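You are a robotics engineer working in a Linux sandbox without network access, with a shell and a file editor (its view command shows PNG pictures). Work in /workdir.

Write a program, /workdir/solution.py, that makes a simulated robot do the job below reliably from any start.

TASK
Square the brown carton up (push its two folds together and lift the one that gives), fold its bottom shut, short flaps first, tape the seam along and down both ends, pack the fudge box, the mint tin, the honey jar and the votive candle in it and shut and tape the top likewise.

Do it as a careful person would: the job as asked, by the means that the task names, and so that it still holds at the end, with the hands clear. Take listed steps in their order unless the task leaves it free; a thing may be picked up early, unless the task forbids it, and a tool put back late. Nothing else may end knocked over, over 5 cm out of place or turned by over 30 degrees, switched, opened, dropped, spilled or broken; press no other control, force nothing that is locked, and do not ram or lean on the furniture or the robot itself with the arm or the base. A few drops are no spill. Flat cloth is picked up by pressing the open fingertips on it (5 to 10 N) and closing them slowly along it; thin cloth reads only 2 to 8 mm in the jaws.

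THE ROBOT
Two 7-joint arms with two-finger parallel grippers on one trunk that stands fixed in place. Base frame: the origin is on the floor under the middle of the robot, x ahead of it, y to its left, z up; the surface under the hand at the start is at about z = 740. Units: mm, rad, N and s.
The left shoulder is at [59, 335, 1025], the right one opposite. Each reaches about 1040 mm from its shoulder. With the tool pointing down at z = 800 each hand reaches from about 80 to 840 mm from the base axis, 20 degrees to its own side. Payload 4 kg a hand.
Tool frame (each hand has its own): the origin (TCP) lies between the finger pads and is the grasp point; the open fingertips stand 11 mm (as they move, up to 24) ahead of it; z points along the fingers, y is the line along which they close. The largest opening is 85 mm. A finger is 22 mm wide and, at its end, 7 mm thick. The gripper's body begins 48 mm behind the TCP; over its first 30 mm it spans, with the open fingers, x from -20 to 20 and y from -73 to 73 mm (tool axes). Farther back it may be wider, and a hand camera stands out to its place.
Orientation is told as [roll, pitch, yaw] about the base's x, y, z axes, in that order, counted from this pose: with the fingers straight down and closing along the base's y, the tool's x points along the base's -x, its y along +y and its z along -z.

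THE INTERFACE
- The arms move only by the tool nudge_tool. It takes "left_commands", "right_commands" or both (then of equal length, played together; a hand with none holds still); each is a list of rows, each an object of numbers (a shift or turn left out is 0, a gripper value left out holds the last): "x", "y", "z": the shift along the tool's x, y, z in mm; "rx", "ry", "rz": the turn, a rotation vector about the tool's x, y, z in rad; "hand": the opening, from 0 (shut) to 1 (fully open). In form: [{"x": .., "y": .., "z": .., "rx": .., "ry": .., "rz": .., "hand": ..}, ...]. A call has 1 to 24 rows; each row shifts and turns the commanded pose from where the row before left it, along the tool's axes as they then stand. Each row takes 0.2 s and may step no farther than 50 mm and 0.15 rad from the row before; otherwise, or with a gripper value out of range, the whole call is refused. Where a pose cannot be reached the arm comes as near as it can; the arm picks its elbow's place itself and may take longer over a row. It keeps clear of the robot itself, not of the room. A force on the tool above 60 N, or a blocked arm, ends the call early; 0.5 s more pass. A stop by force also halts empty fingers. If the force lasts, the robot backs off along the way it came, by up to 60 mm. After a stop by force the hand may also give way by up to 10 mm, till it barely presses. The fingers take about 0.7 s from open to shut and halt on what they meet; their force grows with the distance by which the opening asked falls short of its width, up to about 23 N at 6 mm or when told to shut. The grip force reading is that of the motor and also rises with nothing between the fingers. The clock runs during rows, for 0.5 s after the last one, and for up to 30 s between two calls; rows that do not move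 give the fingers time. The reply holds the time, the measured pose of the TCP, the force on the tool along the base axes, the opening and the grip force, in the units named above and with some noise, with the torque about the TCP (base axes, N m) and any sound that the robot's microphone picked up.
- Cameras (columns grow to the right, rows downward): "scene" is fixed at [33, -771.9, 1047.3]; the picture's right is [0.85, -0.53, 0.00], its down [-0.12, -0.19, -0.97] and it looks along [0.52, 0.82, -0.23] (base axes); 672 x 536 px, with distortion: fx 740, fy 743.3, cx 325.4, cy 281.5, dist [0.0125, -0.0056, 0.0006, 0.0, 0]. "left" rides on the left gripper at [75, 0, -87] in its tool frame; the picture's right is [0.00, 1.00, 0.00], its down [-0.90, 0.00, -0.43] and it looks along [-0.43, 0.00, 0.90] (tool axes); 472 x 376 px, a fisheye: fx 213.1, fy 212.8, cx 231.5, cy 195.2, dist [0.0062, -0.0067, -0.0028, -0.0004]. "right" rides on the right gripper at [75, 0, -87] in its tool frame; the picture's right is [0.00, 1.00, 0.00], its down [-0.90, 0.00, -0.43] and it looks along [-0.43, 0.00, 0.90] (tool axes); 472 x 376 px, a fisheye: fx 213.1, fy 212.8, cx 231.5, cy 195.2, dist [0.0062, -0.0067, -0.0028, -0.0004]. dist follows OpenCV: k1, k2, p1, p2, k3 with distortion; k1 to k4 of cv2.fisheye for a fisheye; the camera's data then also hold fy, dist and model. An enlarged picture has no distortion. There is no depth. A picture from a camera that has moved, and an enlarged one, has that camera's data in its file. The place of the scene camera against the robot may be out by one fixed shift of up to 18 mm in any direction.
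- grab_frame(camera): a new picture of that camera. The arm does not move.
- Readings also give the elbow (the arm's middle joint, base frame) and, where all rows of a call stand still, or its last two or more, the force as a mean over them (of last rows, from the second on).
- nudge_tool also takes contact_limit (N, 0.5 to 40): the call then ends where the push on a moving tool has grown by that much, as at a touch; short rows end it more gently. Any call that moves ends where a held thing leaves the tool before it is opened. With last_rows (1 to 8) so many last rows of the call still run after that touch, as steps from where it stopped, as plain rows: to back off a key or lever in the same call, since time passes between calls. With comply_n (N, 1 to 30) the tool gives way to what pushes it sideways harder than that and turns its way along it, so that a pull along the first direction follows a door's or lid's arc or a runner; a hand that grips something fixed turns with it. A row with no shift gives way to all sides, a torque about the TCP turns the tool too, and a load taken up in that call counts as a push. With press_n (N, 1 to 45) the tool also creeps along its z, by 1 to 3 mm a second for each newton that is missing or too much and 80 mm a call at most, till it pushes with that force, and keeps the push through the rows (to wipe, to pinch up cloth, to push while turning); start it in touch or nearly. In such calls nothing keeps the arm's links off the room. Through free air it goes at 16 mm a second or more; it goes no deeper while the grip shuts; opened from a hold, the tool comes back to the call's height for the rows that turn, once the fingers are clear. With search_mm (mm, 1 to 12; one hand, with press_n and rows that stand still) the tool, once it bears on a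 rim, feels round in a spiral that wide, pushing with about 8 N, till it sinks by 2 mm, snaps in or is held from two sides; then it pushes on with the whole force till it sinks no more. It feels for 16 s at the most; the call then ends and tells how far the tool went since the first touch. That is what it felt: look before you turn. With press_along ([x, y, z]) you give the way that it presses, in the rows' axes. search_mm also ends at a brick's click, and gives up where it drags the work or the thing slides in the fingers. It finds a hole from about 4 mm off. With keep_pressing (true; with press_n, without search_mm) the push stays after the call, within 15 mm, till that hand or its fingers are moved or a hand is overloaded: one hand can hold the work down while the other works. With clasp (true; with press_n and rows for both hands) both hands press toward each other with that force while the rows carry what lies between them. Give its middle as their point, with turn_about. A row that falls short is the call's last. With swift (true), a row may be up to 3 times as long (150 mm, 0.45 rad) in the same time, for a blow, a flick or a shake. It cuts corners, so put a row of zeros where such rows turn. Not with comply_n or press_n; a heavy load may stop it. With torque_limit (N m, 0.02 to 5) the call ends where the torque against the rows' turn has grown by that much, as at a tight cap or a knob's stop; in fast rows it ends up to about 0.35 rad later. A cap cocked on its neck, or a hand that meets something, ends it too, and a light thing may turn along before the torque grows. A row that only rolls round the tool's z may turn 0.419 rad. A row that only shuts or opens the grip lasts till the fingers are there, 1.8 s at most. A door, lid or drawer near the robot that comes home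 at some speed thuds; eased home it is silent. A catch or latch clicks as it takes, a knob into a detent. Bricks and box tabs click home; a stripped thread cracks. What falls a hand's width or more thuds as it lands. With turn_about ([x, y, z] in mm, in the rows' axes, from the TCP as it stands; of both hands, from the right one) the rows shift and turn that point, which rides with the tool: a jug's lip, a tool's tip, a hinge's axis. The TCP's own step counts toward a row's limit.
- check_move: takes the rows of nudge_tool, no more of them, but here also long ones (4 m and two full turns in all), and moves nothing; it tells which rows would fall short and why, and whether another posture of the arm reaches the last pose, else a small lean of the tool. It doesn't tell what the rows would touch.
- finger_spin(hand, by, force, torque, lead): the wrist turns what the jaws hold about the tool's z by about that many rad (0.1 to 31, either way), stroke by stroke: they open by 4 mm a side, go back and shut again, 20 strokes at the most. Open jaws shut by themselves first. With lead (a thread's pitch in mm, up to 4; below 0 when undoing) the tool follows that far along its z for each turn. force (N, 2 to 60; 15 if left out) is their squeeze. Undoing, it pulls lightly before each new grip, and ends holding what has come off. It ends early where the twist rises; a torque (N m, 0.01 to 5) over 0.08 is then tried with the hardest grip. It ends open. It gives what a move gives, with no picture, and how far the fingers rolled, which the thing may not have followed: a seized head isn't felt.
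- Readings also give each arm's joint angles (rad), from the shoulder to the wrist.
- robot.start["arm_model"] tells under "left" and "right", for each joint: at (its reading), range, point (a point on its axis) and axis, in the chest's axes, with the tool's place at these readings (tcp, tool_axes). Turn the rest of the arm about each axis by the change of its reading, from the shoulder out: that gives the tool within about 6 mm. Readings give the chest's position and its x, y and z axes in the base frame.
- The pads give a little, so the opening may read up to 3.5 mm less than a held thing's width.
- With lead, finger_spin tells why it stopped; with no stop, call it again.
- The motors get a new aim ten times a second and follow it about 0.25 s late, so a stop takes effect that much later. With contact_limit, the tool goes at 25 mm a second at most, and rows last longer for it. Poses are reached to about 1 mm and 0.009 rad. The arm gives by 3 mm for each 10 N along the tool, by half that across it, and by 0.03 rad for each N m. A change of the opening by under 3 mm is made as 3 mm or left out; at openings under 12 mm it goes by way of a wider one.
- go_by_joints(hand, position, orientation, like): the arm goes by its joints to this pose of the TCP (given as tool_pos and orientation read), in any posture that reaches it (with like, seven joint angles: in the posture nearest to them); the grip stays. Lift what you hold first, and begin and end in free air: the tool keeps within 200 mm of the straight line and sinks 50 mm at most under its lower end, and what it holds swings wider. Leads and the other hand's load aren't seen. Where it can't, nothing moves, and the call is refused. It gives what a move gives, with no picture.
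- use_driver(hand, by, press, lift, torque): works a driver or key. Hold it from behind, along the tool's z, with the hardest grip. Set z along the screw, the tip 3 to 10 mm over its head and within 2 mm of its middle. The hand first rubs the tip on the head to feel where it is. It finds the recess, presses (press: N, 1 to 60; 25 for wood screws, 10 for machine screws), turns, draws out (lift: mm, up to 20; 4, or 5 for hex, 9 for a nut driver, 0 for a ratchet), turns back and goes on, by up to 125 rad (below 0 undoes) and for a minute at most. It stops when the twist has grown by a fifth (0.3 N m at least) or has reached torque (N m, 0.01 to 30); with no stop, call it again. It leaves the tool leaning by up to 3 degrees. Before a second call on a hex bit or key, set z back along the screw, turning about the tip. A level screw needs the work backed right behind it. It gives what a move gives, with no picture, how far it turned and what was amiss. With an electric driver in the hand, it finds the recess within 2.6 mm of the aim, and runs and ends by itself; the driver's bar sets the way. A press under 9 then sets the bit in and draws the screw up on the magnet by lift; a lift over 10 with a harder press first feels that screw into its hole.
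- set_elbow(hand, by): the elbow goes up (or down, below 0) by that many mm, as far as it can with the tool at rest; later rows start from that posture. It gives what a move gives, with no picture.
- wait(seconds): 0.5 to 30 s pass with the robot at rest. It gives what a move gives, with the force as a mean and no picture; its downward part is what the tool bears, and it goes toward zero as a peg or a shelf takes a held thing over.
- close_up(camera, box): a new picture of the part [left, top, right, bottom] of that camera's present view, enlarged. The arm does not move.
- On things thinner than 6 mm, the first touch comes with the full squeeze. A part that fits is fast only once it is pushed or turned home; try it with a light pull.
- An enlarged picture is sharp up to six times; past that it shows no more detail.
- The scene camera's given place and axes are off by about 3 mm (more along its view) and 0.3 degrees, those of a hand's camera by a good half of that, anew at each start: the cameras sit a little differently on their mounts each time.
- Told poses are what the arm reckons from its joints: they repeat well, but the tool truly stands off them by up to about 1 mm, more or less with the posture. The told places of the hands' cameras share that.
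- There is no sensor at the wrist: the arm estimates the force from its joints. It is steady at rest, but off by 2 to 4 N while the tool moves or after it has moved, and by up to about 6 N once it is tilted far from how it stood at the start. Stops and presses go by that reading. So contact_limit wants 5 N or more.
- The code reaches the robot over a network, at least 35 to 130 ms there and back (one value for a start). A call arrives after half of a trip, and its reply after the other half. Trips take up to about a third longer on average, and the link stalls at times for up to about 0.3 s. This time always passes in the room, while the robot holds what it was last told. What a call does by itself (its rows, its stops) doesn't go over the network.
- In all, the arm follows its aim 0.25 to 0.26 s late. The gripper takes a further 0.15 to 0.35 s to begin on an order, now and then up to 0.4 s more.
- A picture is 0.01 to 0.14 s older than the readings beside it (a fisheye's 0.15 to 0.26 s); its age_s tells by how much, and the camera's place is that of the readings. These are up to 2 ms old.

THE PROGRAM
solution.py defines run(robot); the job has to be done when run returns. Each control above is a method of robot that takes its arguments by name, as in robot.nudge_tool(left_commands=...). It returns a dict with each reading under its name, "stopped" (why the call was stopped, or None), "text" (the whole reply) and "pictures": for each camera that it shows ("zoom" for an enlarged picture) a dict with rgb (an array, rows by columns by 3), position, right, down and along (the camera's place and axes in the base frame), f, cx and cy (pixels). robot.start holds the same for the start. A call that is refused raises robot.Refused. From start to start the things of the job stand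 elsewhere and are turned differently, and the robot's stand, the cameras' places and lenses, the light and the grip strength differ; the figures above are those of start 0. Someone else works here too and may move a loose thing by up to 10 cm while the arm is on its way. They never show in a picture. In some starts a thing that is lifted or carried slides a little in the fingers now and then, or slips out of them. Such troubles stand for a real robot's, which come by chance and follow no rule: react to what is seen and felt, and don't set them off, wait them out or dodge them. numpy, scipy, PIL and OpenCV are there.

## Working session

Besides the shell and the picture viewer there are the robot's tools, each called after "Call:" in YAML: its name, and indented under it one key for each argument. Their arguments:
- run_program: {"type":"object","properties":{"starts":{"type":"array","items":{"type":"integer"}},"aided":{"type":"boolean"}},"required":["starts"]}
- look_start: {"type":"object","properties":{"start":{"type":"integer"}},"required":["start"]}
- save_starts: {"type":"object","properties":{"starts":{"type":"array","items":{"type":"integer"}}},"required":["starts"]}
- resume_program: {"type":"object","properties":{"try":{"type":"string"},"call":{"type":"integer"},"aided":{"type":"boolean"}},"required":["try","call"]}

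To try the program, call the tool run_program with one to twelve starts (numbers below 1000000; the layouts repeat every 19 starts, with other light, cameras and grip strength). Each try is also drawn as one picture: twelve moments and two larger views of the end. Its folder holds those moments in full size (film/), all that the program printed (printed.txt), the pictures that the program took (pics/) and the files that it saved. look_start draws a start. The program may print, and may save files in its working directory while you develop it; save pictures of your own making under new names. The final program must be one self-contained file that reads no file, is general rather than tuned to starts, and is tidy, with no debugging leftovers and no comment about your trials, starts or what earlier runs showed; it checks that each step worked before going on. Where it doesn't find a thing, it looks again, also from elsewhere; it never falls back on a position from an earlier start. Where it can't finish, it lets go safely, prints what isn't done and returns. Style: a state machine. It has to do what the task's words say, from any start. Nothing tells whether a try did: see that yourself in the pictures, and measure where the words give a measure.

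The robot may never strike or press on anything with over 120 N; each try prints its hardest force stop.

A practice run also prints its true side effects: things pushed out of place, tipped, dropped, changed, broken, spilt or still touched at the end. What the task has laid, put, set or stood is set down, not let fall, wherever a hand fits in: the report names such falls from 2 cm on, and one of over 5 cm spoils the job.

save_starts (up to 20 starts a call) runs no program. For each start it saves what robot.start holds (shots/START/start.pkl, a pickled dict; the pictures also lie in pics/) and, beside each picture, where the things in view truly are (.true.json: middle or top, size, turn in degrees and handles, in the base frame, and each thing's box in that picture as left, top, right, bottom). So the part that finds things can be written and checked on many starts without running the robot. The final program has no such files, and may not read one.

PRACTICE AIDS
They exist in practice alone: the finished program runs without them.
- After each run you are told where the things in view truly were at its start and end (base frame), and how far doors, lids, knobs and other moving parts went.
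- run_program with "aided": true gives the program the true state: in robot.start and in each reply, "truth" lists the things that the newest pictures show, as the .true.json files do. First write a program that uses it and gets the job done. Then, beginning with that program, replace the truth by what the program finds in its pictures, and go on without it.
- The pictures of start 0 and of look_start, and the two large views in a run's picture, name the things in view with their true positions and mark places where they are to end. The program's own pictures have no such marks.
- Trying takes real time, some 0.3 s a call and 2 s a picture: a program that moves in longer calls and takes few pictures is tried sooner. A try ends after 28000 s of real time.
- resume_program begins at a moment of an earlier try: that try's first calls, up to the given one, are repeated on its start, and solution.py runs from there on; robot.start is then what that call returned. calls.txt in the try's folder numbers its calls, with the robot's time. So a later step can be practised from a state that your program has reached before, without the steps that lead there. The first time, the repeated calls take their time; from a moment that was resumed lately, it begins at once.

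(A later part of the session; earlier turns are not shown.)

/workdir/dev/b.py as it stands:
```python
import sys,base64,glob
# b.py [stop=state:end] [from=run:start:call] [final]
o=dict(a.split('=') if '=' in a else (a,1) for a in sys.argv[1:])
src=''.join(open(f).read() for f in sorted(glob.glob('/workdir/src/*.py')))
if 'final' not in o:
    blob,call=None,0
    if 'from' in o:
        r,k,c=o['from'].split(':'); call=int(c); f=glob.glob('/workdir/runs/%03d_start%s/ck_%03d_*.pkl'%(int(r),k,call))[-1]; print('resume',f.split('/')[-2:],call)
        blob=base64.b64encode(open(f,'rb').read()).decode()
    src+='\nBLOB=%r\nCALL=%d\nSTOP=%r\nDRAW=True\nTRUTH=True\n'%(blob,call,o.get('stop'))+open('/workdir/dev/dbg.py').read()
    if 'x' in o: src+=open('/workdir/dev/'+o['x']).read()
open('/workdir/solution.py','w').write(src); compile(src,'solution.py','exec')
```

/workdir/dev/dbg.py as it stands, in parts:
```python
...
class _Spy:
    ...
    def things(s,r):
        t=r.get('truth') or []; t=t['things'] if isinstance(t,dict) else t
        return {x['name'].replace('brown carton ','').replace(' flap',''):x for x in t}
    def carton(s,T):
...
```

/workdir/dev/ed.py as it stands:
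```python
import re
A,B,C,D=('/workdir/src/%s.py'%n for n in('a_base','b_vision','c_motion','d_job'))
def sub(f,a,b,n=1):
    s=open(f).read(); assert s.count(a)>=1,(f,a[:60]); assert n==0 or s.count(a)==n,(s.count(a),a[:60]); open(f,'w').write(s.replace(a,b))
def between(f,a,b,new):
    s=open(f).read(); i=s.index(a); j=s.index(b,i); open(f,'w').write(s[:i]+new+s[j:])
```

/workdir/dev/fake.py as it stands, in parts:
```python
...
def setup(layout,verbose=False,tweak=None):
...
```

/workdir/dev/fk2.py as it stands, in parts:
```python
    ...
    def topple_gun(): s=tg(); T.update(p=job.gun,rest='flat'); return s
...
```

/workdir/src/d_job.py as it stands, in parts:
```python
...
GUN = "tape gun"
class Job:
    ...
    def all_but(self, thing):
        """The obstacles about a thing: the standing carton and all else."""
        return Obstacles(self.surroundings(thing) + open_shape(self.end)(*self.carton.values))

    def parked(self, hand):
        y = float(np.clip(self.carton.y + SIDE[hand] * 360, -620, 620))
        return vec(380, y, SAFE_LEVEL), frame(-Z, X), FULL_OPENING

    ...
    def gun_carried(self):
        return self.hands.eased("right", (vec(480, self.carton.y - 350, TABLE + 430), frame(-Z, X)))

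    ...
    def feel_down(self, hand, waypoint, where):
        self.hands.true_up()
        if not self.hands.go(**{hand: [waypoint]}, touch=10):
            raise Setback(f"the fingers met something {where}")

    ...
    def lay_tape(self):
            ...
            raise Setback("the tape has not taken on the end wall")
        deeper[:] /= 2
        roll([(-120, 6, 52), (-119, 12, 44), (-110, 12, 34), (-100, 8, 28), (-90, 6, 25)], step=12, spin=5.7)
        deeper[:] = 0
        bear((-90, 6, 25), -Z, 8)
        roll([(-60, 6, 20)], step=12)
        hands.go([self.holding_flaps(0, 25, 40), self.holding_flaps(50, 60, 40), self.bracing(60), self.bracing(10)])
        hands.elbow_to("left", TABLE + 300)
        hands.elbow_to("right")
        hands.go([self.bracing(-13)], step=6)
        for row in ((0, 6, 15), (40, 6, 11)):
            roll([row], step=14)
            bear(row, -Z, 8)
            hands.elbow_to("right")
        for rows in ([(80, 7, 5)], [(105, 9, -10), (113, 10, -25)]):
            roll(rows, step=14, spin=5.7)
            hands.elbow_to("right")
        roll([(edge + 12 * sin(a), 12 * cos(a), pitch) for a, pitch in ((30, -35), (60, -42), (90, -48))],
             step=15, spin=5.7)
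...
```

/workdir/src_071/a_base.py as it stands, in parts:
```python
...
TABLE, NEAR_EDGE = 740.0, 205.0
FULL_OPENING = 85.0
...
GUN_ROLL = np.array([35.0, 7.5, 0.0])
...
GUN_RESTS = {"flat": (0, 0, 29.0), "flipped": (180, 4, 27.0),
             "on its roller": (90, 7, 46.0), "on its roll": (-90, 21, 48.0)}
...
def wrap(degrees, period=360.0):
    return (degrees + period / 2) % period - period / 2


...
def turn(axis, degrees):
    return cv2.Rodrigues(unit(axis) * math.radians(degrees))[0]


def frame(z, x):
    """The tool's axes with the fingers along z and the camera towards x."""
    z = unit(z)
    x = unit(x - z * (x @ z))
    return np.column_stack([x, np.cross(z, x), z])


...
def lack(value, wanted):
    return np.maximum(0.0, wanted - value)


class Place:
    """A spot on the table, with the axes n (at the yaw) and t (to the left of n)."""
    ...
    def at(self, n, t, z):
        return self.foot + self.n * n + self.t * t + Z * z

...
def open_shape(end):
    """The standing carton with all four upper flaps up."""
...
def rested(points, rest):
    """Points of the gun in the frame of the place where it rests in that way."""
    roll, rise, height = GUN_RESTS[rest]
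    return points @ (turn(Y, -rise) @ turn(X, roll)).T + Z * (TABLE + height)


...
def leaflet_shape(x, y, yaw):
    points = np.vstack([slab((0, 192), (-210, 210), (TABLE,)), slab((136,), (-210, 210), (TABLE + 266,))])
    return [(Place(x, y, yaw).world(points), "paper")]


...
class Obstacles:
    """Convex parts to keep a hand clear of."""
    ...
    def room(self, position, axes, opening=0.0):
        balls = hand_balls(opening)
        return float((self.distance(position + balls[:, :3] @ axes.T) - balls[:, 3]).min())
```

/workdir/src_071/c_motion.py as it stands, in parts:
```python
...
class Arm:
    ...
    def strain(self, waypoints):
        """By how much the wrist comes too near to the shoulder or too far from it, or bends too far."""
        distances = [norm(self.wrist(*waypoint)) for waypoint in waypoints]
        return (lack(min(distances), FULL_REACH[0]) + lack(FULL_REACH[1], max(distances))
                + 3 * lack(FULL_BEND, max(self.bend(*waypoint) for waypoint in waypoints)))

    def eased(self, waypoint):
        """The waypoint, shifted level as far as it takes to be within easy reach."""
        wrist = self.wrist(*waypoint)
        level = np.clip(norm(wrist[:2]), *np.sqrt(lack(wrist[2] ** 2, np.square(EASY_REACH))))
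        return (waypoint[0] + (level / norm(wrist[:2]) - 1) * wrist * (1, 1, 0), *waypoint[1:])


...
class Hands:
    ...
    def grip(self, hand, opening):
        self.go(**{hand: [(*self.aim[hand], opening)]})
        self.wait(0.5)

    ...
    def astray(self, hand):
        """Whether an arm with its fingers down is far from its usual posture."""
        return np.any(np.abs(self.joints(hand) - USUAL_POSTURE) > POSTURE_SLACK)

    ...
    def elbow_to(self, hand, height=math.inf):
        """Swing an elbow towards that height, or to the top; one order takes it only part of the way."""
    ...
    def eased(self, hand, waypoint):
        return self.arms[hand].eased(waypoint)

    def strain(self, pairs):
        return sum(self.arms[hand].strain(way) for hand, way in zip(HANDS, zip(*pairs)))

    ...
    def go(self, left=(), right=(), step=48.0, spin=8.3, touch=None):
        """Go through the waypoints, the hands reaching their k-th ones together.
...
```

```bash
cd /workdir/dev; sed -n '1412,1437p' ../solution.py | cat -n | sed 's/^ *\([0-9]*\)/\1+1411/' | tail -12; head -30 emu.py; for s in 11 56 61; do OMP_NUM_THREADS=1 python3 fk2.py -v $s | grep "topple" | head -7 | cut -c1-170; echo; done
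```

```text
15+1411	                    - side * np.sign(GUN_RESTS[self.gun_rest][0]))
16+1411	        side = min((1, -1), key=cost)
17+1411	        hands.go(right=[hands.eased("right", (*pose(side, 0, 230), FULL_OPENING)), pose(side, 0, 60)])
18+1411	        self.feel_down("right", pose(side, 0), "beside the tape roll")
19+1411	        hands.grip("right", 0)
20+1411	        hands.go(right=[pose(side, angle) for angle in range(0, 49, 8)], step=10)
21+1411	        hands.grip("right", FULL_OPENING)
22+1411	        hands.go(right=[pose(side, 48, 55)], step=8)
23+1411	        hands.go(right=[hands.eased("right", pose(side, 0, 230))])
24+1411	        self.gun = Place(*gun.at(0, side * 75, 0)[:2], gun.yaw)
25+1411	        return "spot_gun"
26+1411	
import sys,pickle
exec(''.join(open('/workdir/src/%s.py'%n).read() for n in('a_base','b_vision','c_motion','d_job')))
np.set_printoptions(precision=1,suppress=True,linewidth=200)
S=pickle.load(open('/workdir/shots/0/start.pkl','rb'))
def rot(a,t):
    x,y,z=a; K=np.array([[0,-z,y],[z,0,-x],[-y,x,0]]); return np.eye(3)+math.sin(t)*K+(1-math.cos(t))*K@K
class Kin:
    def __init__(s,hand):
        m=S['arm_model'][hand]; s.o=np.array(S['chest position']); s.P=np.array(m['point'],float)+s.o; s.A=unit(np.array(m['axis'],float)); s.tcp=np.array(m['tcp'],float)+s.o
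        s.T=Rotation.from_matrix(np.array(m['tool_axes'],float).T).as_matrix(); s.at=np.array(m['at']); s.lim=np.array(m['range'])
    def fk(s,q):
        P,A,tcp,T=s.P.copy(),s.A.copy(),s.tcp.copy(),s.T.copy()
        for i in range(7):
            R=rot(A[i],q[i]-s.at[i]); c=P[i].copy()
            P[i+1:]=(P[i+1:]-c)@R.T+c; A[i+1:]=A[i+1:]@R.T; tcp=R@(tcp-c)+c; T=R@T
        return P,A,tcp,T
    def ik(s,q,p,R,W=np.ones(7),bias=None,n=12):
        q=np.array(q,float)
        for _ in range(n):
            P,A,tcp,T=s.fk(q); e=np.r_[(p-tcp)/1000,Rotation.from_matrix(R@T.T).as_rotvec()]
            J=np.vstack([np.cross(A,(tcp-P)/1000).T,A.T]); w=W.copy()
            for __ in range(3):
                Jw=J*w; Ji=(Jw.T@np.linalg.inv(Jw@J.T+1e-6*np.eye(6))); d=Ji@e
                out=(q<=s.lim[:,0]+1e-6)&(d<0)|(q>=s.lim[:,1]-1e-6)&(d>0)
                if not (out&(w>0)).any(): break
                w[out]=0
            if bias is not None and _==0: d+=(np.eye(7)-Ji@J)@bias(q)
            q=np.clip(q+d/max(1,np.abs(d).max()/0.2),*s.lim.T)
            if np.abs(e).max()<1e-4: break
        return q


Traceback (most recent call last):
  File "/workdir/dev/fk2.py", line 33, in <module>
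    for r in (map if v else Pool(2).imap)(trial2,jobs):
             ~~~~~~~~~~~~~~~~~~~~~~~~~~~~^^^^^^^^^^^^^
  File "/workdir/dev/fk2.py", line 23, in trial2
    job.hands.go([job.parked('left')],[job.gun_carried()])
    ~~~~~~~~~~~~^^^^^^^^^^^^^^^^^^^^^^^^^^^^^^^^^^^^^^^^^^
  File "<string>", line 831, in go
  File "<string>", line 866, in play
  File "/workdir/dev/fake.py", line 43, in nudge_tool
    g=s.job.next_good(); w=s.where()
                           ~~~~~~~^^
  File "/workdir/dev/fake.py", line 15, in where
    return '%s:%s:%d'%(s.job.end[0],fr[-1].name,fr[-1].lineno)
                                    ~~^^^^
IndexError: list index out of range
Traceback (most recent call last):
  File "/workdir/dev/fk2.py", line 33, in <module>
    for r in (map if v else Pool(2).imap)(trial2,jobs):
             ~~~~~~~~~~~~~~~~~~~~~~~~~~~~^^^^^^^^^^^^^
  File "/workdir/dev/fk2.py", line 23, in trial2
    job.hands.go([job.parked('left')],[job.gun_carried()])
    ~~~~~~~~~~~~^^^^^^^^^^^^^^^^^^^^^^^^^^^^^^^^^^^^^^^^^^
  File "<string>", line 831, in go
  File "<string>", line 866, in play
  File "/workdir/dev/fake.py", line 43, in nudge_tool
    g=s.job.next_good(); w=s.where()
                           ~~~~~~~^^
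  File "/workdir/dev/fake.py", line 15, in where
    return '%s:%s:%d'%(s.job.end[0],fr[-1].name,fr[-1].lineno)
                                    ~~^^^^
IndexError: list index out of range
Traceback (most recent call last):
  File "/workdir/dev/fk2.py", line 33, in <module>
    for r in (map if v else Pool(2).imap)(trial2,jobs):
             ~~~~~~~~~~~~~~~~~~~~~~~~~~~~^^^^^^^^^^^^^
  File "/workdir/dev/fk2.py", line 23, in trial2
    job.hands.go([job.parked('left')],[job.gun_carried()])
    ~~~~~~~~~~~~^^^^^^^^^^^^^^^^^^^^^^^^^^^^^^^^^^^^^^^^^^
  File "<string>", line 831, in go
  File "<string>", line 866, in play
  File "/workdir/dev/fake.py", line 43, in nudge_tool
    g=s.job.next_good(); w=s.where()
                           ~~~~~~~^^
  File "/workdir/dev/fake.py", line 15, in where
    return '%s:%s:%d'%(s.job.end[0],fr[-1].name,fr[-1].lineno)
                                    ~~^^^^
IndexError: list index out of range
```

```bash
cd /workdir; ls runs/*/ck_*topple*; ls dev | tr '\n' ' '; for f in runs/*/ck_*topple*; do d=$(dirname $f); grep -A22 "STATE topple" $d/log.txt | grep "LAID\|MOVED\|STATE\|SETB" | cut -c1-150 | head -5; done
```

```text
runs/056_start25/ck_080_topple_gun.pkl
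runs/056_start25/ck_093_topple_gun.pkl
runs/056_start25/ck_106_topple_gun.pkl
runs/056_start25/ck_119_topple_gun.pkl
runs/057_start25/ck_087_topple_gun.pkl
runs/057_start25/ck_120_topple_gun.pkl
runs/057_start25/ck_141_topple_gun.pkl
runs/057_start25/ck_171_topple_gun.pkl
runs/058_start25/ck_087_topple_gun.pkl
runs/059_start46/ck_138_topple_gun.pkl
runs/064_start55/ck_110_topple_gun.pkl
b.py base.py cam.py cmp.py col.py dbg.py e.py e1.py e2.py e3.py e4.py e5.py e53.py e6.py e_73.py e_74.py e_fin.py ed.py el.py emu.py ev.py fake.py fk.py fk2.py g1.py g2.py g3.py g4.py g5.py g6.py kin.py last.sh layouts.py lg.py lg.sh lib.py mk.py mont.py pc.py pp.py sl.py st.py sw.py t.py t1.py t10.py t2.py t3.py t4.py t5.py t6.py t7.py t8.py t9.py t93.py tc.py tl.py tv.py v1.py va.py vv.py x1.py STATE topple_gun bottom call 80 carton [ 442.3 -197.7    3.7] station [ 440. -200.    0.]
    MOVED green tape gun [ 443. -611.  786.] [ 449. -665.  786.] yaw -8.0 tilt 90
STATE spot_gun bottom call 84 carton [ 442.3 -197.7    3.7] station [ 440. -200.    0.]
STATE topple_gun bottom call 93 carton [ 442.3 -197.7    3.7] station [ 440. -200.    0.]
    MOVED green tape gun [ 449. -665.  786.] [ 435. -717.  786.] yaw -28.0 tilt 90
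STATE topple_gun bottom call 80 carton [ 442.3 -197.7    3.7] station [ 440. -200.    0.]
    MOVED green tape gun [ 443. -611.  786.] [ 449. -665.  786.] yaw -8.0 tilt 90
STATE spot_gun bottom call 84 carton [ 442.3 -197.7    3.7] station [ 440. -200.    0.]
STATE topple_gun bottom call 93 carton [ 442.3 -197.7    3.7] station [ 440. -200.    0.]
    MOVED green tape gun [ 449. -665.  786.] [ 435. -717.  786.] yaw -28.0 tilt 90
STATE topple_gun bottom call 80 carton [ 442.3 -197.7    3.7] station [ 440. -200.    0.]
    MOVED green tape gun [ 443. -611.  786.] [ 449. -665.  786.] yaw -8.0 tilt 90
STATE spot_gun bottom call 84 carton [ 442.3 -197.7    3.7] station [ 440. -200.    0.]
STATE topple_gun bottom call 93 carton [ 442.3 -197.7    3.7] station [ 440. -200.    0.]
    MOVED green tape gun [ 449. -665.  786.] [ 435. -717.  786.] yaw -28.0 tilt 90
STATE topple_gun bottom call 80 carton [ 442.3 -197.7    3.7] station [ 440. -200.    0.]
    MOVED green tape gun [ 443. -611.  786.] [ 449. -665.  786.] yaw -8.0 tilt 90
STATE spot_gun bottom call 84 carton [ 442.3 -197.7    3.7] station [ 440. -200.    0.]
STATE topple_gun bottom call 93 carton [ 442.3 -197.7    3.7] station [ 440. -200.    0.]
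    MOVED green tape gun [ 449. -665.  786.] [ 435. -717.  786.] yaw -28.0 tilt 90
STATE topple_gun bottom call 87 carton [ 442.3 -197.7    3.7] station [ 440. -200.    0.]
    MOVED green tape gun [ 443. -611.  786.] [ 441. -592.  788.] yaw 14.0 tilt 67
STATE spot_gun bottom call 91 carton [ 442.3 -197.7    3.7] station [ 440. -200.    0.]
SETBACK Setback('the tape gun does not lie where it did')
STATE seek_gun bottom call 98 carton [ 442.3 -197.7    3.7] station [ 440. -200.    0.]
STATE topple_gun bottom call 87 carton [ 442.3 -197.7    3.7] station [ 440. -200.    0.]
    MOVED green tape gun [ 443. -611.  786.] [ 441. -592.  788.] yaw 14.0 tilt 67
STATE spot_gun bottom call 91 carton [ 442.3 -197.7    3.7] station [ 440. -200.    0.]
SETBACK Setback('the tape gun does not lie where it did')
STATE seek_gun bottom call 98 carton [ 442.3 -197.7    3.7] station [ 440. -200.    0.]
STATE topple_gun bottom call 87 carton [ 442.3 -197.7    3.7] station [ 440. -200.    0.]
    MOVED green tape gun [ 443. -611.  786.] [ 441. -592.  788.] yaw 14.0 tilt 67
STATE spot_gun bottom call 91 carton [ 442.3 -197.7    3.7] station [ 440. -200.    0.]
SETBACK Setback('the tape gun does not lie where it did')
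STATE seek_gun bottom call 98 carton [ 442.3 -197.7    3.7] station [ 440. -200.    0.]
STATE topple_gun bottom call 87 carton [ 442.3 -197.7    3.7] station [ 440. -200.    0.]
    MOVED green tape gun [ 443. -611.  786.] [ 441. -592.  788.] yaw 14.0 tilt 67
STATE spot_gun bottom call 91 carton [ 442.3 -197.7    3.7] station [ 440. -200.    0.]
SETBACK Setback('the tape gun does not lie where it did')
STATE seek_gun bottom call 98 carton [ 442.3 -197.7    3.7] station [ 440. -200.    0.]
STATE topple_gun bottom call 87 carton [ 442.3 -197.7    3.7] station [ 440. -200.    0.]
    MOVED green tape gun [ 443. -611.  786.] [ 436. -570.  799.] yaw 15.0 tilt 42
    MOVED green tape gun [ 436. -570.  799.] [ 432. -562.  786.] yaw 19.0 tilt 39
    MOVED green tape gun [ 432. -562.  786.] [ 429. -551.  769.] yaw 22.0 tilt 0
STATE spot_gun bottom call 97 carton [ 442.3 -197.7    3.7] station [ 440. -200.    0.]
STATE topple_gun bottom call 138 carton [ 441.5 -198.1    4.1] station [ 440. -200.    0.]
    MOVED green tape gun [ 668. -648.  793.] [ 664. -604.  803.] yaw 174.0 tilt 42
    MOVED green tape gun [ 664. -604.  803.] [ 663. -594.  793.] yaw 171.0 tilt 43
    MOVED green tape gun [ 663. -594.  793.] [ 667. -542.  770.] yaw 169.0 tilt 1
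STATE spot_gun bottom call 147 carton [ 441.5 -198.1    4.1] station [ 440. -200.    0.]
STATE topple_gun bottom call 110 carton [ 438.5 -206.5    3.9] station [ 440. -210.    0.]
SETBACK OutOfReach('right hand out of reach, approached as far as the arm can: row 1 (row 1: joint 6 at its end (1 is at the shoulder); short by 14.0 
```

```bash
cd /workdir/dev; cat > e_75.py <<'EOF'
from ed import *
between(D,'''    def topple_gun(self):''','''    def handle_grasp''','''    def topple_gun(self):
        """Take the gun that stands on its edge by its roll, bring it into the open and lay it on its plate."""
        hands, things, self.resume = self.hands, self.all_but(GUN), "spot_gun"
        n, _, hub = rested(GUN_ROLL, self.gun_rest)
        side = np.sign(GUN_RESTS[self.gun_rest][0])
        start = Place(*self.gun.at(n, 0, 0)[:2], self.gun.yaw)

        def pose(place, angle=0.0, back=0.0):
            rotation = turn(place.n, -side * angle)
            reach = rotation @ (Z * (hub - TABLE + 36 + back) - side * 24 * place.t)
            return place.at(0, side * 24, TABLE + angle / 5) + reach, rotation @ frame(-Z, -place.n)

        def cost(place):
            way = [pose(place, 48), pose(place, 48, 55)]
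            return (lack(things.room(*way[1], FULL_OPENING), 25) + hands.arms["right"].strain(way)
                    + abs(wrap(place.yaw - start.yaw)) / 60)
        spot = min((Place(440, self.carton.y - 350, yaw) for yaw in range(0, 360, 15)), key=cost)
        hands.go(right=[hands.eased("right", (*pose(start, 0, 230), FULL_OPENING)), pose(start, 0, 60)])
        self.feel_down("right", pose(start), "beside the tape roll")
        hands.grip("right", 0)
        hands.go(right=[pose(place, 0, 20) for place in (start, Place(spot.x, spot.y, start.yaw), spot)], step=20)
        hands.go(right=[pose(spot, angle) for angle in range(0, 49, 8)], step=10)
        hands.grip("right", FULL_OPENING)
        hands.go(right=[pose(spot, 48, 55)], step=8)
        hands.go(right=[hands.eased("right", pose(spot, 0, 230))])
        self.gun = Place(*spot.at(-n, side * 75, 0)[:2], spot.yaw)
        return "spot_gun"

''')
EOF
python3 e_75.py; sed -i "s/return '%s:%s:%d'%(s.job.end\[0\],fr\[-1\].name,fr\[-1\].lineno)/return '%s:%s:%d'%(s.job.end[0],fr[-1].name,fr[-1].lineno) if fr else ''/" fake.py; python3 b.py; time OMP_NUM_THREADS=1 timeout 560 python3 fk2.py 0 300 2>&1 | cut -c1-230
```

```text
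23 FAIL C(390 -160) G(559 -565 -133) on its roll room  ['short r t:feel_down:1464 q[-3.1 -0.3 -2.4  2.3 -0.4  0.7  3.1] E[ 193. -302. 1423.]'] 9
59 ok C(420 -280) G(325 -478 -177) flat room [-3, 't:feel_down:1464'] [] 0
67 FAIL C(440 -190) G(430 -374 5) on its roll room [-2, 't:feel_down:1464'] ['short r t:topple_gun:1433 q[-1.3  1.8 -2.1  1.2  1.2  2.   3.1] E[ 161. -728.  930.]'] 8
79 ok C(440 -200) G(663 -360 152) flat room [-4, 't:feel_down:1464'] [] 0
82 FAIL C(440 -200) G(698 -697 -101) on its roller room  ['short r b:topple_gun:1429 q[-0.5  1.3  1.5  0.  -1.5  1.9  1.9] E[ 401. -545. 1146.]'] 8
105 FAIL C(440 -190) G(533 -746 -145) on its roll room  ['short r t:return_gun:1520 q[-3.1 -0.5 -2.6  1.  -0.3  1.7  3.1] E[ 257. -296. 1395.]'] 2
118 FAIL C(390 -160) G(668 -693 -80) on its roller room  ['short r b:look_down:1035 q[-3.1 -1.1 -1.4  0.9 -1.2  1.9  1.1] E[ 426. -287. 1228.]'] 3
123 ok C(440 -170) G(553 -323 -100) flat room [-28, 't:feel_down:1464'] [] 0
144 ok C(430 -240) G(476 -441 -156) flat room [-7, 'b:take_gun:1484'] [] 0
147 FAIL C(390 -220) G(695 -686 47) on its roller room  ['short r t:topple_gun:1429 q[-0.4  1.3  2.3  0.  -2.3  1.8 -1.9] E[ 426. -514. 1121.]'] 8
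168 ok C(420 -230) G(466 -404 -27) flat room [-7, 'b:take_gun:1484'] [] 0
201 FAIL C(430 -240) G(695 -600 -4) on its roll room  ['short r t:topple_gun:1429 q[-0.4  1.3  1.9  0.  -1.8  1.8 -2.8] E[ 439. -485. 1121.]'] 8
206 ok C(420 -230) G(636 -527 178) flat room [-5, 'b:feel_down:1464'] [] 0
263 ok C(420 -230) G(395 -410 -152) flipped room [-11, 't:shut_on_gun:1469'] [] 0
299 ok C(390 -220) G(567 -514 -169) flat room [-3, 't:feel_down:1464'] [] 0
real	1m10.388s
user	2m18.382s
sys	0m0.590s
```

```bash
cd /workdir/dev; cat > fk3.py <<'EOF'
from fake import *
for cy in(-150,-230,-320):
  for sx,dy in((440,350),(400,340)):
    row=[]
    for az in range(0,360,30):
        rb,job=setup(0); job.carton=Place(430,cy); H=job.hands; side=1
        spot=Place(sx,cy-dy,az-90*side); things=Obstacles(open_shape('bottom')(430,cy,0)+leaflet_shape(620,cy-40,0))
        def pose(place,angle=0.,back=0.):
            rotation = turn(place.n, -side * angle)
            reach = rotation @ (Z * (54 + 36 + back) - side * 24 * place.t)
            return place.at(0, side * 24, TABLE + angle / 5) + reach, rotation @ frame(-Z, -place.n)
        try:
            H.go([job.parked('left')],[job.gun_carried()]); H.go(right=[pose(spot,0,100),pose(spot)]); rb.worst={}
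            H.go(right=[pose(spot,a) for a in range(0,49,8)]+[pose(spot,48,55)]); q=rb.q['right'].copy(); H.go(right=[pose(spot,0,230)]);H.go(right=[job.gun_carried()])
            row.append('%d:l%d/r%d/q4 %.1f%s'%(az,rb.worst['rlim'][0],min(99,things.room(*pose(spot,48,55),85)),q[3],'*' if H.astray('right') else ''))
        except Setback: row.append('%d:X'%az)
    print(cy,sx,' '.join(row))
EOF
OMP_NUM_THREADS=1 python3 fk3.py
```

```text
-150 440 0:X 30:l4/r-10/q4 0.8 60:l24/r-17/q4 1.4 90:l0/r-43/q4 2.0 120:l0/r-4/q4 2.5* 150:X 180:X 210:l22/r99/q4 2.1 240:l25/r99/q4 1.6 270:l27/r99/q4 1.0 300:X 330:X
-150 400 0:X 30:l16/r25/q4 1.0 60:l13/r-49/q4 1.5 90:l0/r-41/q4 2.1 120:X 150:X 180:X 210:l20/r99/q4 2.2 240:l25/r99/q4 1.7 270:l26/r99/q4 1.2 300:l3/r99/q4 0.7 330:X
-230 440 0:X 30:l7/r-10/q4 0.7 60:l12/r-17/q4 1.4 90:l0/r-43/q4 2.1 120:X 150:X 180:l16/r99/q4 2.5 210:l20/r99/q4 1.9 240:l22/r99/q4 1.3 270:l5/r99/q4 0.5 300:X 330:X
-230 400 0:X 30:l19/r25/q4 1.0 60:l3/r-49/q4 1.6 90:l0/r-41/q4 2.2 120:X 150:X 180:l13/r99/q4 2.5 210:l19/r99/q4 1.9 240:l22/r99/q4 1.4 270:l17/r99/q4 0.8 300:X 330:X
-320 440 0:X 30:l8/r-10/q4 0.6 60:l0/r-17/q4 1.4 90:l1/r-43/q4 2.1 120:X 150:X 180:l20/r99/q4 2.2 210:l22/r99/q4 1.6 240:l23/r99/q4 0.8 270:X 300:X 330:X
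-320 400 0:X 30:l20/r25/q4 0.9 60:l0/r-49/q4 1.6 90:l2/r-41/q4 2.2 120:X 150:X 180:l18/r99/q4 2.2 210:l21/r99/q4 1.6 240:l23/r99/q4 1.0 270:X 300:X 330:X
```

```bash
cd /workdir/dev; cat > e_76.py <<'EOF'
from ed import *
between(D,'''        hands, things, self.resume = self.hands, self.all_but(GUN), "spot_gun"''','''        hands.go(right=[hands.eased("right", (*pose(start, 0, 230)''','''        hands, self.resume = self.hands, "spot_gun"
        n, _, hub = rested(GUN_ROLL, self.gun_rest)
        side = np.sign(GUN_RESTS[self.gun_rest][0])
        start = Place(*self.gun.at(n, 0, 0)[:2], self.gun.yaw)
        spot = Place(440, self.carton.y - 355, 220 - 90 * side)

        def pose(place, angle=0.0, back=0.0):
            rotation = turn(place.n, -side * angle)
            reach = rotation @ (Z * (hub - TABLE + 36 + back) - side * 24 * place.t)
            return place.at(0, side * 24, TABLE + angle / 5) + reach, rotation @ frame(-Z, -place.n)
''')
sub(D,'''        hands.go(right=[pose(spot, angle) for angle in range(0, 49, 8)], step=10)
''','''        hands.elbow_to("right")
        hands.go(right=[pose(spot, angle) for angle in range(0, 49, 8)], step=10)
''')
EOF
python3 e_76.py; python3 b.py; time OMP_NUM_THREADS=1 timeout 560 python3 fk2.py 0 400 2>&1 | grep -v "ok.*room \[" | cut -c1-230
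```

```text
82 FAIL C(440 -200) G(698 -697 -101) on its roller room  ['short r b:topple_gun:1424 q[-0.5  1.3  1.5  0.  -1.5  1.9  1.9] E[ 401. -545. 1146.]'] 8
118 FAIL C(390 -160) G(668 -693 -80) on its roller room  ['short r b:look_down:1035 q[-3.1 -1.1 -1.4  0.9 -1.2  1.9  1.1] E[ 426. -287. 1228.]'] 3
147 FAIL C(390 -220) G(695 -686 47) on its roller room  ['short r t:topple_gun:1424 q[-0.4  1.3  2.3  0.  -2.3  1.8 -1.9] E[ 426. -514. 1121.]'] 8
201 FAIL C(430 -240) G(695 -600 -4) on its roll room  ['short r t:topple_gun:1424 q[-0.4  1.3  1.9  0.  -1.8  1.8 -2.8] E[ 439. -485. 1121.]'] 8
375 FAIL C(390 -220) G(667 -743 0) on its roll room  ['short r t:topple_gun:1424 q[-0.5  1.3  2.3  0.  -2.3  1.9 -2.6] E[ 402. -549. 1134.]'] 8
real	1m32.905s
user	3m2.920s
sys	0m0.648s
```

```bash
cd /workdir/dev; python3 b.py from=64:55:110 stop=tape:bottom
```

```text
resume ['064_start55', 'ck_110_topple_gun.pkl'] 110
```

Call:
resume_program:
  try: "064_start55"
  call: 110
  aided: true

```text
start 55: the program ran to its end; ended at 244 s after 19 calls; force stops 0; side effects: none; picture: runs/073_start55/film.png
truly, at the start (base frame, mm): brown carton middle [444.0, -214.0, 742.0], turned -93.0 degrees; fudge box middle [352.0, 119.0, 755.0], turned -146.0 degrees; brown carton inside top [400.0, -211.0, 818.0], turned -93.0 degrees; mint tin middle [416.0, -1.0, 752.0], turned -93.0 degrees; honey jar middle [381.0, 242.0, 761.0], turned 90.0 degrees; votive candle middle [523.0, 44.0, 759.0], turned 50.0 degrees; brown carton back top flap middle [524.0, -369.0, 751.0], turned to 0.0 degrees (shut 90.0, open 0.0); brown carton back wall middle [435.0, -364.0, 751.0], turned to 178.0 degrees (shut 90.0, open 0.0); green tape gun middle [446.0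, -563.0, 769.0], turned 19.0 degrees; brown carton back bottom flap middle [347.0, -358.0, 751.0], turned to 0.0 degrees (shut 90.0, open 0.0); brown carton front top flap middle [533.0, -219.0, 742.0], turned to 0.0 degrees (shut 90.0, open 0.0); brown carton left top flap middle [531.0, -184.0, 748.0], turned to 0.0 degrees (shut 90.0, open 0.0); brown carton left wall middle [446.0, -179.0, 748.0], turned to 2.0 degrees (shut 90.0, open 0.0); brown carton front bottom flap middle [356.0, -209.0, 742.0], turned to 0.0 degrees (shut 90.0, open 0.0); brown carton left bottom flap middle [361.0, -174.0, 748.0], turned to 0.0 degrees (shut 90.0, open 0.0)
truly, at the end (base frame, mm): brown carton middle [364.0, -184.0, 866.0], turned -89.0 degrees; fudge box middle [352.0, 119.0, 755.0], turned -146.0 degrees; brown carton inside top [441.0, -182.0, 911.0], turned -89.0 degrees; mint tin middle [416.0, -1.0, 752.0], turned -93.0 degrees; honey jar middle [381.0, 242.0, 761.0], turned 90.0 degrees; votive candle middle [523.0, 44.0, 759.0], turned 50.0 degrees; green tape gun middle [337.0, -572.0, 769.0], turned -7.0 degrees; brown carton left wall middle [438.0, -74.0, 866.0], turned to 87.4 degrees (shut 90.0, open 0.0); brown carton left bottom flap middle [437.0, -112.0, 912.0], turned to 91.7 degrees (shut 90.0, open 0.0); brown carton front bottom flap middle [394.0, -183.0, 941.0], turned to 51.2 degrees (shut 90.0, open 0.0); brown carton right wall middle [444.0, -297.0, 866.0], turned to 87.4 degrees (shut 90.0, open 0.0); brown carton left top flap middle [438.0, -74.0, 782.0], turned to 0.0 degrees (shut 90.0, open 0.0); brown carton back bottom flap middle [488.0, -187.0, 942.0], turned to 50.1 degrees (shut 90.0, open 0.0); brown carton right bottom flap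 middle [444.0, -259.0, 912.0], turned to 91.8 degrees (shut 90.0, open 0.0); brown carton right top flap middle [443.0, -296.0, 782.0], turned to 1.5 degrees (shut 90.0, open 0.0); brown carton back wall middle [518.0, -187.0, 866.0], turned to 92.6 degrees (shut 90.0, open 0.0)
truly, parts that move: brown carton back top flap turns from 90 (shut) to 0 (open) degrees: 0 at the start, 0 to 1.1 on the way, 0.9 at the end; brown carton back wall turns from 90 (shut) to 0 (open) degrees: 178 at the start, 45 to 178 on the way, 92.6 at the end; brown carton back bottom flap turns from 90 (shut) to 0 (open) degrees: 0 at the start, 0 to 88.6 on the way, 50.1 at the end; brown carton front top flap turns from 90 (shut) to 0 (open) degrees: 0 at the start, 0 to 1.8 on the way, 0.6 at the end; brown carton left top flap turns from 90 (shut) to 0 (open) degrees: 0 at the start, 0 to 0 on the way, 0 at the end; brown carton left wall turns from 90 (shut) to 0 (open) degrees: 2 at the start, 2 to 135 on the way, 87.4 at the end; brown carton front bottom flap turns from 90 (shut) to 0 (open) degrees: 0 at the start, 0 to 90.3 on the way, 51.2 at the end; brown carton left bottom flap turns from 90 (shut) to 0 (open) degrees: 0 at the start, 0 to 152.3 on the way, 91.7 at the end
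Not done: tape the bottom, turn the carton over, pack the fudge box, pack the mint tin, pack the honey jar, pack the votive candle, fold the top shut, tape the top
```

```bash
cd /workdir; grep -v "fit " runs/073_start55/log.txt | cut -c1-170
```

```text
STATE topple_gun bottom call 110 carton [ 438.5 -206.5    3.9] station [ 440. -210.    0.]
 #111 t204 topple_gun:1424  R F[0 -2 2] e[0 0 -1] g85 q[0.4 0.5 0.9 2.0 -0.5 0.9 -0.7] E[249 -256 1394]  y2 t90 bb=50 fb=51 lb=91 rb=91 rw=87
    MOVED green tape gun [ 454. -442.  827.] [ 456. -447.  826.] yaw 117.0 tilt 90
 #112 t207 feel_down:1460  R F[-1 2 -0] e[-0 0 -0] g85 q[0.3 0.6 0.8 2.0 -0.6 0.8 -0.5] E[291 -257 1369]  y2 t90 bb=50 fb=51 lb=91 rb=91 rw=87
    MOVED green tape gun [ 456. -447.  826.] [ 452. -449.  826.] yaw 106.0 tilt 90
 #113 t209 topple_gun:1426  R F[-2 2 2] e[1 1 1] g56 q[0.3 0.6 0.8 2.0 -0.6 0.8 -0.6] E[290 -256 1369]  y2 t90 bb=50 fb=51 lb=91 rb=91 rw=87
   LONG right -209
    MOVED green tape gun [ 452. -449.  826.] [ 474. -536.  841.] yaw -139.0 tilt 91
 #115 t215 topple_gun:1427  R F[-0 2 -4] e[1 0 0] g54 q[-0.4 0.6 0.2 1.8 -0.2 0.8 1.4] E[266 -423 1380] C(441 -186 866) y1 t90 bb=50 fb=51 lb=91 rb=91 rw=87
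    MOVED green tape gun [ 474. -536.  841.] [ 416. -529.  840.] yaw -50.0 tilt 90
 #116 t218 topple_gun:1427  R F[-2 2 -5] e[1 0 -1] g54 q[-0.7 0.6 -0.2 1.8 0.2 0.8 2.7] E[229 -485 1378] C(441 -186 866) y1 t90 bb=50 fb=51 lb=91 rb=91 rw=87
 #117 t219 topple_gun:1428  R F[-2 1 -5] e[1 0 -1] g54 q[-0.7 0.6 -0.2 1.8 0.2 0.8 2.7] E[229 -484 1378] C(441 -186 866) y1 t90 bb=50 fb=51 lb=91 rb=91 rw=87 
    TXT right hand out of reach, approached as far as the arm can: row 1
    MOVED green tape gun [ 416. -529.  840.] [ 364. -573.  822.] yaw -18.0 tilt 43
 #118 t222 topple_gun:1429  R F[0 -2 -5] e[1 -0 -1] g54 q[-1.9 1.2 -1.2 1.8 0.4 0.8 3.1] E[-74 -704 1164] C(441 -186 866) y1 t90 bb=50 fb=51 lb=91 rb=91 rw=87
    MOVED green tape gun [ 364. -573.  822.] [ 335. -566.  786.] yaw -2.0 tilt 36
 #119 t224 topple_gun:1430  R F[0 -2 -2] e[1 1 -1] g85 q[-1.9 1.2 -1.2 1.8 0.4 0.8 3.1] E[-74 -704 1164] C(441 -186 866) y1 t90 bb=50 fb=51 lb=91 rb=91 rw=87
    MOVED green tape gun [ 335. -566.  786.] [ 337. -572.  769.] yaw -7.0 tilt 0
 #121 t226 topple_gun:1431  R F[-0 -2 -3] e[1 0 -0] g85 q[-2.0 1.3 -1.4 1.8 0.5 1.0 2.9] E[-120 -695 1132] C(441 -186 866) y1 t90 bb=50 fb=51 lb=91 rb=91 rw=87
 #122 t228 topple_gun:1432  R F[-0 0 -1] e[1 1 1] g85 q[-1.2 0.6 -1.2 1.4 0.6 1.5 2.3] E[125 -553 1376] C(441 -186 866) y1 t90 bb=50 fb=51 lb=91 rb=91 rw=87
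STATE spot_gun bottom call 122 carton [ 438.5 -206.5    3.9] station [ 440. -210.    0.]
 #123 t231 spot_gun:1391  L F[0 -1 0] e[0 -0 -0] g85 q[-0.2 0.2 -0.9 1.6 0.2 1.4 -0.7] E[147 354 1436] R F[-2 2 -1] e[1 -1 -1] g55 q[-1.7 0.5 -1.4 2.0 0.6 1.1 2.3] E[25 -
 #125 pic right C(441 -186 866) y1 t90 bb=50 fb=51 lb=91 rw=87
   LONG right 317
 #126 t238 spot_gun:1391  L F[1 -2 0] e[0 -0 -0] g85 q[-0.2 0.2 -0.9 1.6 0.2 1.4 -0.7] E[147 354 1436] R F[-0 2 -1] e[0 -0 -0] g55 q[-1.4 0.1 -0.6 1.9 0.1 1.2 -0.4] E[60 
 #127 t242 spot_gun:1391  L F[0 -2 -0] e[0 -0 -0] g85 q[-0.2 0.2 -0.9 1.6 0.2 1.4 -0.7] E[147 354 1436] R F[-2 1 -1] e[1 -0 0] g55 q[-1.3 0.1 -0.5 1.9 0.1 1.2 -2.4] E[65 
 #129 pic right C(441 -186 866) y1 t90 bb=50 fb=51 lb=91 rb=91 rw=87
STATE tape bottom call 129 carton [ 438.5 -206.5    3.9] station [ 440. -210.    0.]
```

View /workdir/runs/073_start55/film.png

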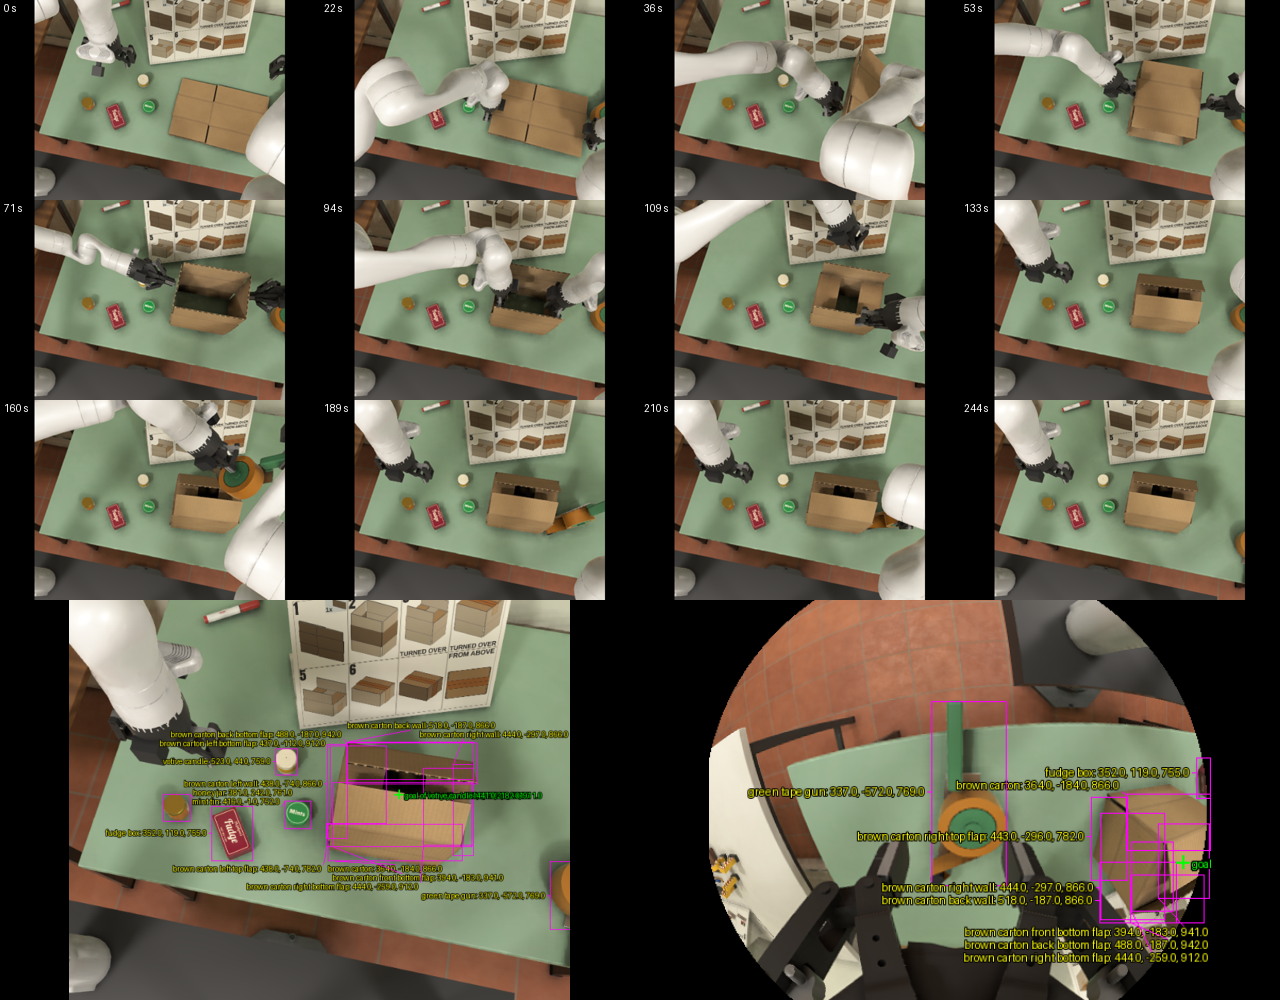

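```bash
cd /workdir/dev; cat > e_77.py <<'EOF'
from ed import *
sub(D,'spot = Place(440, self.carton.y - 355, 220 - 90 * side)','spot = Place(450, self.carton.y - 355, 230 - 90 * side)')
sub(D,'+ reach, rotation @ frame(-Z, -place.n)','+ reach, rotation @ frame(-Z, -side * place.n)')
EOF
python3 e_77.py; python3 b.py; OMP_NUM_THREADS=1 timeout 560 python3 fk2.py 0 300 2>&1 | grep -v "ok.*room \[" | cut -c1-200; python3 b.py from=59:46:138 stop=tape:bottom
```

```text
82 FAIL C(440 -200) G(698 -697 -101) on its roller room  ['short r b:topple_gun:1424 q[-0.5  1.3  1.5  0.  -1.5  1.9  1.9] E[ 401. -545. 1146.]'] 8
118 FAIL C(390 -160) G(668 -693 -80) on its roller room  ['short r b:look_down:1035 q[-3.1 -1.1 -1.4  0.9 -1.2  1.9  1.1] E[ 426. -287. 1228.]'] 3
147 FAIL C(390 -220) G(695 -686 47) on its roller room  ['short r t:topple_gun:1424 q[-0.4  1.3  2.3  0.  -2.3  1.8 -1.9] E[ 426. -514. 1121.]'] 8
201 FAIL C(430 -240) G(695 -600 -4) on its roll room  ['short r t:topple_gun:1424 q[-0.4  1.3  1.3  0.  -1.3  1.8  0.3] E[ 439. -483. 1123.]'] 8
resume ['059_start46', 'ck_138_topple_gun.pkl'] 138
```

Call:
resume_program:
  try: "059_start46"
  call: 138
  aided: true

```text
start 46: the program ran to its end; ended at 281 s after 20 calls; force stops 0; side effects: none; picture: runs/074_start46/film.png
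truly, at the start (base frame, mm): brown carton middle [385.0, -75.0, 742.0], turned -90.0 degrees; fudge box middle [570.0, 153.0, 755.0], turned -160.0 degrees; brown carton inside top [340.0, -75.0, 818.0], turned -90.0 degrees; mint tin middle [381.0, 174.0, 752.0], turned -168.0 degrees; honey jar middle [494.0, 275.0, 761.0], turned 158.0 degrees; votive candle middle [243.0, 197.0, 759.0], turned -108.0 degrees; brown carton back top flap middle [474.0, -225.0, 751.0], turned to 0.0 degrees (shut 90.0, open 0.0); leaflet middle [729.0, -150.0, 873.0], turned -90.0 degrees; brown carton front top flap middle [474.0, -75.0, 742.0], turned to 0.0 degrees (shut 90.0, open 0.0); brown carton back wall middle [385.0, -225.0, 751.0], turned to 178.0 degrees (shut 90.0, open 0.0); brown carton left top flap middle [470.0, -40.0, 748.0], turned to 0.0 degrees (shut 90.0, open 0.0); brown carton left wall middle [385.0, -40.0, 748.0], turned to 2.0 degrees (shut 90.0, open 0.0); brown carton back bottom flap middle [296.0, -225.0, 751.0], turned to 0.0 degrees (shut 90.0, open 0.0); brown carton front bottom flap middle [296.0, -75.0, 742.0], turned to 0.0 degrees (shut 90.0, open 0.0); brown carton left bottom flap middle [300.0, -40.0, 748.0], turned to 0.0 degrees (shut 90.0, open 0.0); green tape gun middle [389.0, -491.0, 769.0], turned 10.0 degrees
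truly, at the end (base frame, mm): brown carton middle [365.0, -200.0, 866.0], turned -86.0 degrees; fudge box middle [570.0, 153.0, 755.0], turned -160.0 degrees; mint tin middle [381.0, 174.0, 752.0], turned -168.0 degrees; honey jar middle [494.0, 275.0, 761.0], turned 158.0 degrees; votive candle middle [243.0, 197.0, 759.0], turned -108.0 degrees; green tape gun middle [346.0, -607.0, 769.0], turned -58.0 degrees; brown carton left wall middle [434.0, -86.0, 866.0], turned to 87.4 degrees (shut 90.0, open 0.0); brown carton right wall middle [450.0, -309.0, 866.0], turned to 87.4 degrees (shut 90.0, open 0.0); brown carton left bottom flap middle [435.0, -124.0, 913.0], turned to 90.0 degrees (shut 90.0, open 0.0); brown carton right bottom flap middle [448.0, -271.0, 912.0], turned to 92.3 degrees (shut 90.0, open 0.0); brown carton right top flap middle [450.0, -309.0, 782.0], turned to -0.0 degrees (shut 90.0, open 0.0); brown carton front bottom flap middle [395.0, -198.0, 941.0], turned to 51.2 degrees (shut 90.0, open 0.0); brown carton left top flap middle [434.0, -86.0, 782.0], turned to -0.0 degrees (shut 90.0, open 0.0); brown carton back bottom flap middle [490.0, -197.0, 942.0], turned to 48.7 degrees (shut 90.0, open 0.0); brown carton front top flap middle [365.0, -200.0, 778.0], turned to 0.8 degrees (shut 90.0, open 0.0); brown carton back wall middle [518.0, -195.0, 866.0], turned to 92.6 degrees (shut 90.0, open 0.0)
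truly, parts that move: brown carton back top flap turns from 90 (shut) to 0 (open) degrees: 0 at the start, -0.2 to 0.5 on the way, 0.2 at the end; brown carton front top flap turns from 90 (shut) to 0 (open) degrees: 0 at the start, 0 to 1.3 on the way, 0.8 at the end; brown carton back wall turns from 90 (shut) to 0 (open) degrees: 178 at the start, 45 to 178 on the way, 92.6 at the end; brown carton left top flap turns from 90 (shut) to 0 (open) degrees: 0 at the start, 0 to 0 on the way, -0 at the end; brown carton left wall turns from 90 (shut) to 0 (open) degrees: 2 at the start, 2 to 135 on the way, 87.4 at the end; brown carton back bottom flap turns from 90 (shut) to 0 (open) degrees: 0 at the start, 0 to 86.5 on the way, 48.7 at the end; brown carton front bottom flap turns from 90 (shut) to 0 (open) degrees: 0 at the start, 0 to 90.3 on the way, 51.2 at the end; brown carton left bottom flap turns from 90 (shut) to 0 (open) degrees: 0 at the start, 0 to 149.7 on the way, 90 at the end
Not done: tape the bottom, turn the carton over, pack the fudge box, pack the mint tin, pack the honey jar, pack the votive candle, fold the top shut, tape the top
```

```bash
cd /workdir; grep -v "fit " runs/074_start46/log.txt | cut -c1-130; cd dev;  python3 b.py from=58:25:87 stop=tape:bottom
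```

```text
STATE topple_gun bottom call 138 carton [ 441.5 -198.1    4.1] station [ 440. -200.    0.]
 #139 t247 topple_gun:1424  R F[-2 -0 1] e[1 -0 -1] g85 q[-0.3 0.9 0.6 0.9 -0.5 1.5 -2.3] E[367 -427 1296] C(442 -198 866) y4 t90 
 #140 t248 topple_gun:1424  R F[-1 -0 1] e[1 -0 -0] g85 q[-0.3 1.0 0.6 0.8 -0.5 1.4 -2.3] E[397 -450 1246] C(442 -198 866) y4 t90 
 #141 t251 feel_down:1460  R F[0 -1 1] e[-0 1 -0] g85 q[-0.3 1.1 0.6 0.9 -0.5 1.3 -2.3] E[408 -449 1229] C(442 -198 866) y4 t90 bb
 #142 t252 topple_gun:1426  R F[-0 1 1] e[-0 1 0] g54 q[-0.3 1.1 0.6 0.9 -0.5 1.3 -2.3] E[408 -450 1228] C(442 -198 866) y4 t90 bb
    MOVED green tape gun [ 668. -648.  793.] [ 443. -516.  813.] yaw -78.0 tilt 90
 #144 t259 topple_gun:1427  R F[-0 0 -2] e[-1 -1 1] g54 q[-0.4 0.6 0.1 1.8 -0.1 0.8 -0.8] E[261 -432 1380] C(442 -198 866) y4 t90 
    MOVED green tape gun [ 443. -516.  813.] [ 422. -528.  808.] yaw -39.0 tilt 90
 #145 t261 topple_gun:1427  R F[0 1 -4] e[-1 -0 -0] g54 q[-0.6 0.6 -0.1 1.8 0.0 0.8 -0.2] E[248 -455 1380] C(442 -198 866) y4 t90 
 #146 t261 topple_gun:1428  R F[0 1 -4] e[-1 -1 0] g54 q[-0.6 0.6 -0.1 1.8 0.0 0.8 -0.2] E[247 -455 1380] C(442 -198 866) y4 t90 b
    TXT right hand out of reach, approached as far as the arm can: row 1
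    MOVED green tape gun [ 422. -528.  808.] [ 394. -564.  801.] yaw -55.0 tilt 43
 #147 t265 topple_gun:1429  R F[-0 1 -3] e[-0 -1 -0] g54 q[-1.5 1.0 -0.5 1.7 -0.4 1.0 0.7] E[80 -672 1269] C(442 -198 866) y4 t90 
    MOVED green tape gun [ 394. -564.  801.] [ 387. -571.  789.] yaw -56.0 tilt 42
 #148 t266 topple_gun:1430  R F[-1 0 -0] e[-0 -1 -1] g85 q[-1.5 1.0 -0.5 1.7 -0.4 1.0 0.7] E[80 -673 1267] C(442 -198 866) y4 t90 
    MOVED green tape gun [ 387. -571.  789.] [ 346. -607.  769.] yaw -58.0 tilt 0
 #150 t269 topple_gun:1431  R F[-1 0 1] e[-1 -2 -0] g85 q[-1.5 0.9 -0.5 1.6 -0.4 1.2 0.7] E[62 -661 1284] C(442 -198 866) y4 t90 b
 #151 t271 topple_gun:1432  R F[1 -1 -1] e[-1 -1 1] g85 q[-0.8 0.4 -0.4 1.4 0.1 1.4 -0.3] E[161 -436 1419] C(442 -198 866) y4 t90 
STATE spot_gun bottom call 151 carton [ 441.5 -198.1    4.1] station [ 440. -200.    0.]
 #152 t276 spot_gun:1391  L F[-1 -2 1] e[-1 1 -0] g85 q[-0.5 0.4 -1.3 1.6 0.4 1.4 -0.9] E[181 403 1421] R F[0 -0 0] e[-1 -1 -0] g5
 #153 t277 spot_gun:1391  L F[-1 -1 -0] e[-1 1 -0] g85 q[-0.5 0.4 -1.3 1.6 0.4 1.4 -0.9] E[182 403 1421] R F[0 1 0] e[-2 -1 -1] g5
 #155 pic right C(442 -198 866) y4 t90 bb=48 fb=51 lb=90 rw=87
 #156 t280 spot_gun:1391  L F[-1 0 0] e[-1 1 -0] g85 q[-0.5 0.4 -1.3 1.6 0.4 1.4 -0.9] E[182 403 1421] R F[-0 1 0] e[-2 -1 -1] g55
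 #158 pic right C(442 -198 866) y4 t90 bb=48 fb=51 lb=90 rb=92 rw=87
STATE tape bottom call 158 carton [ 441.5 -198.1    4.1] station [ 440. -200.    0.]
resume ['058_start25', 'ck_087_topple_gun.pkl'] 87
```

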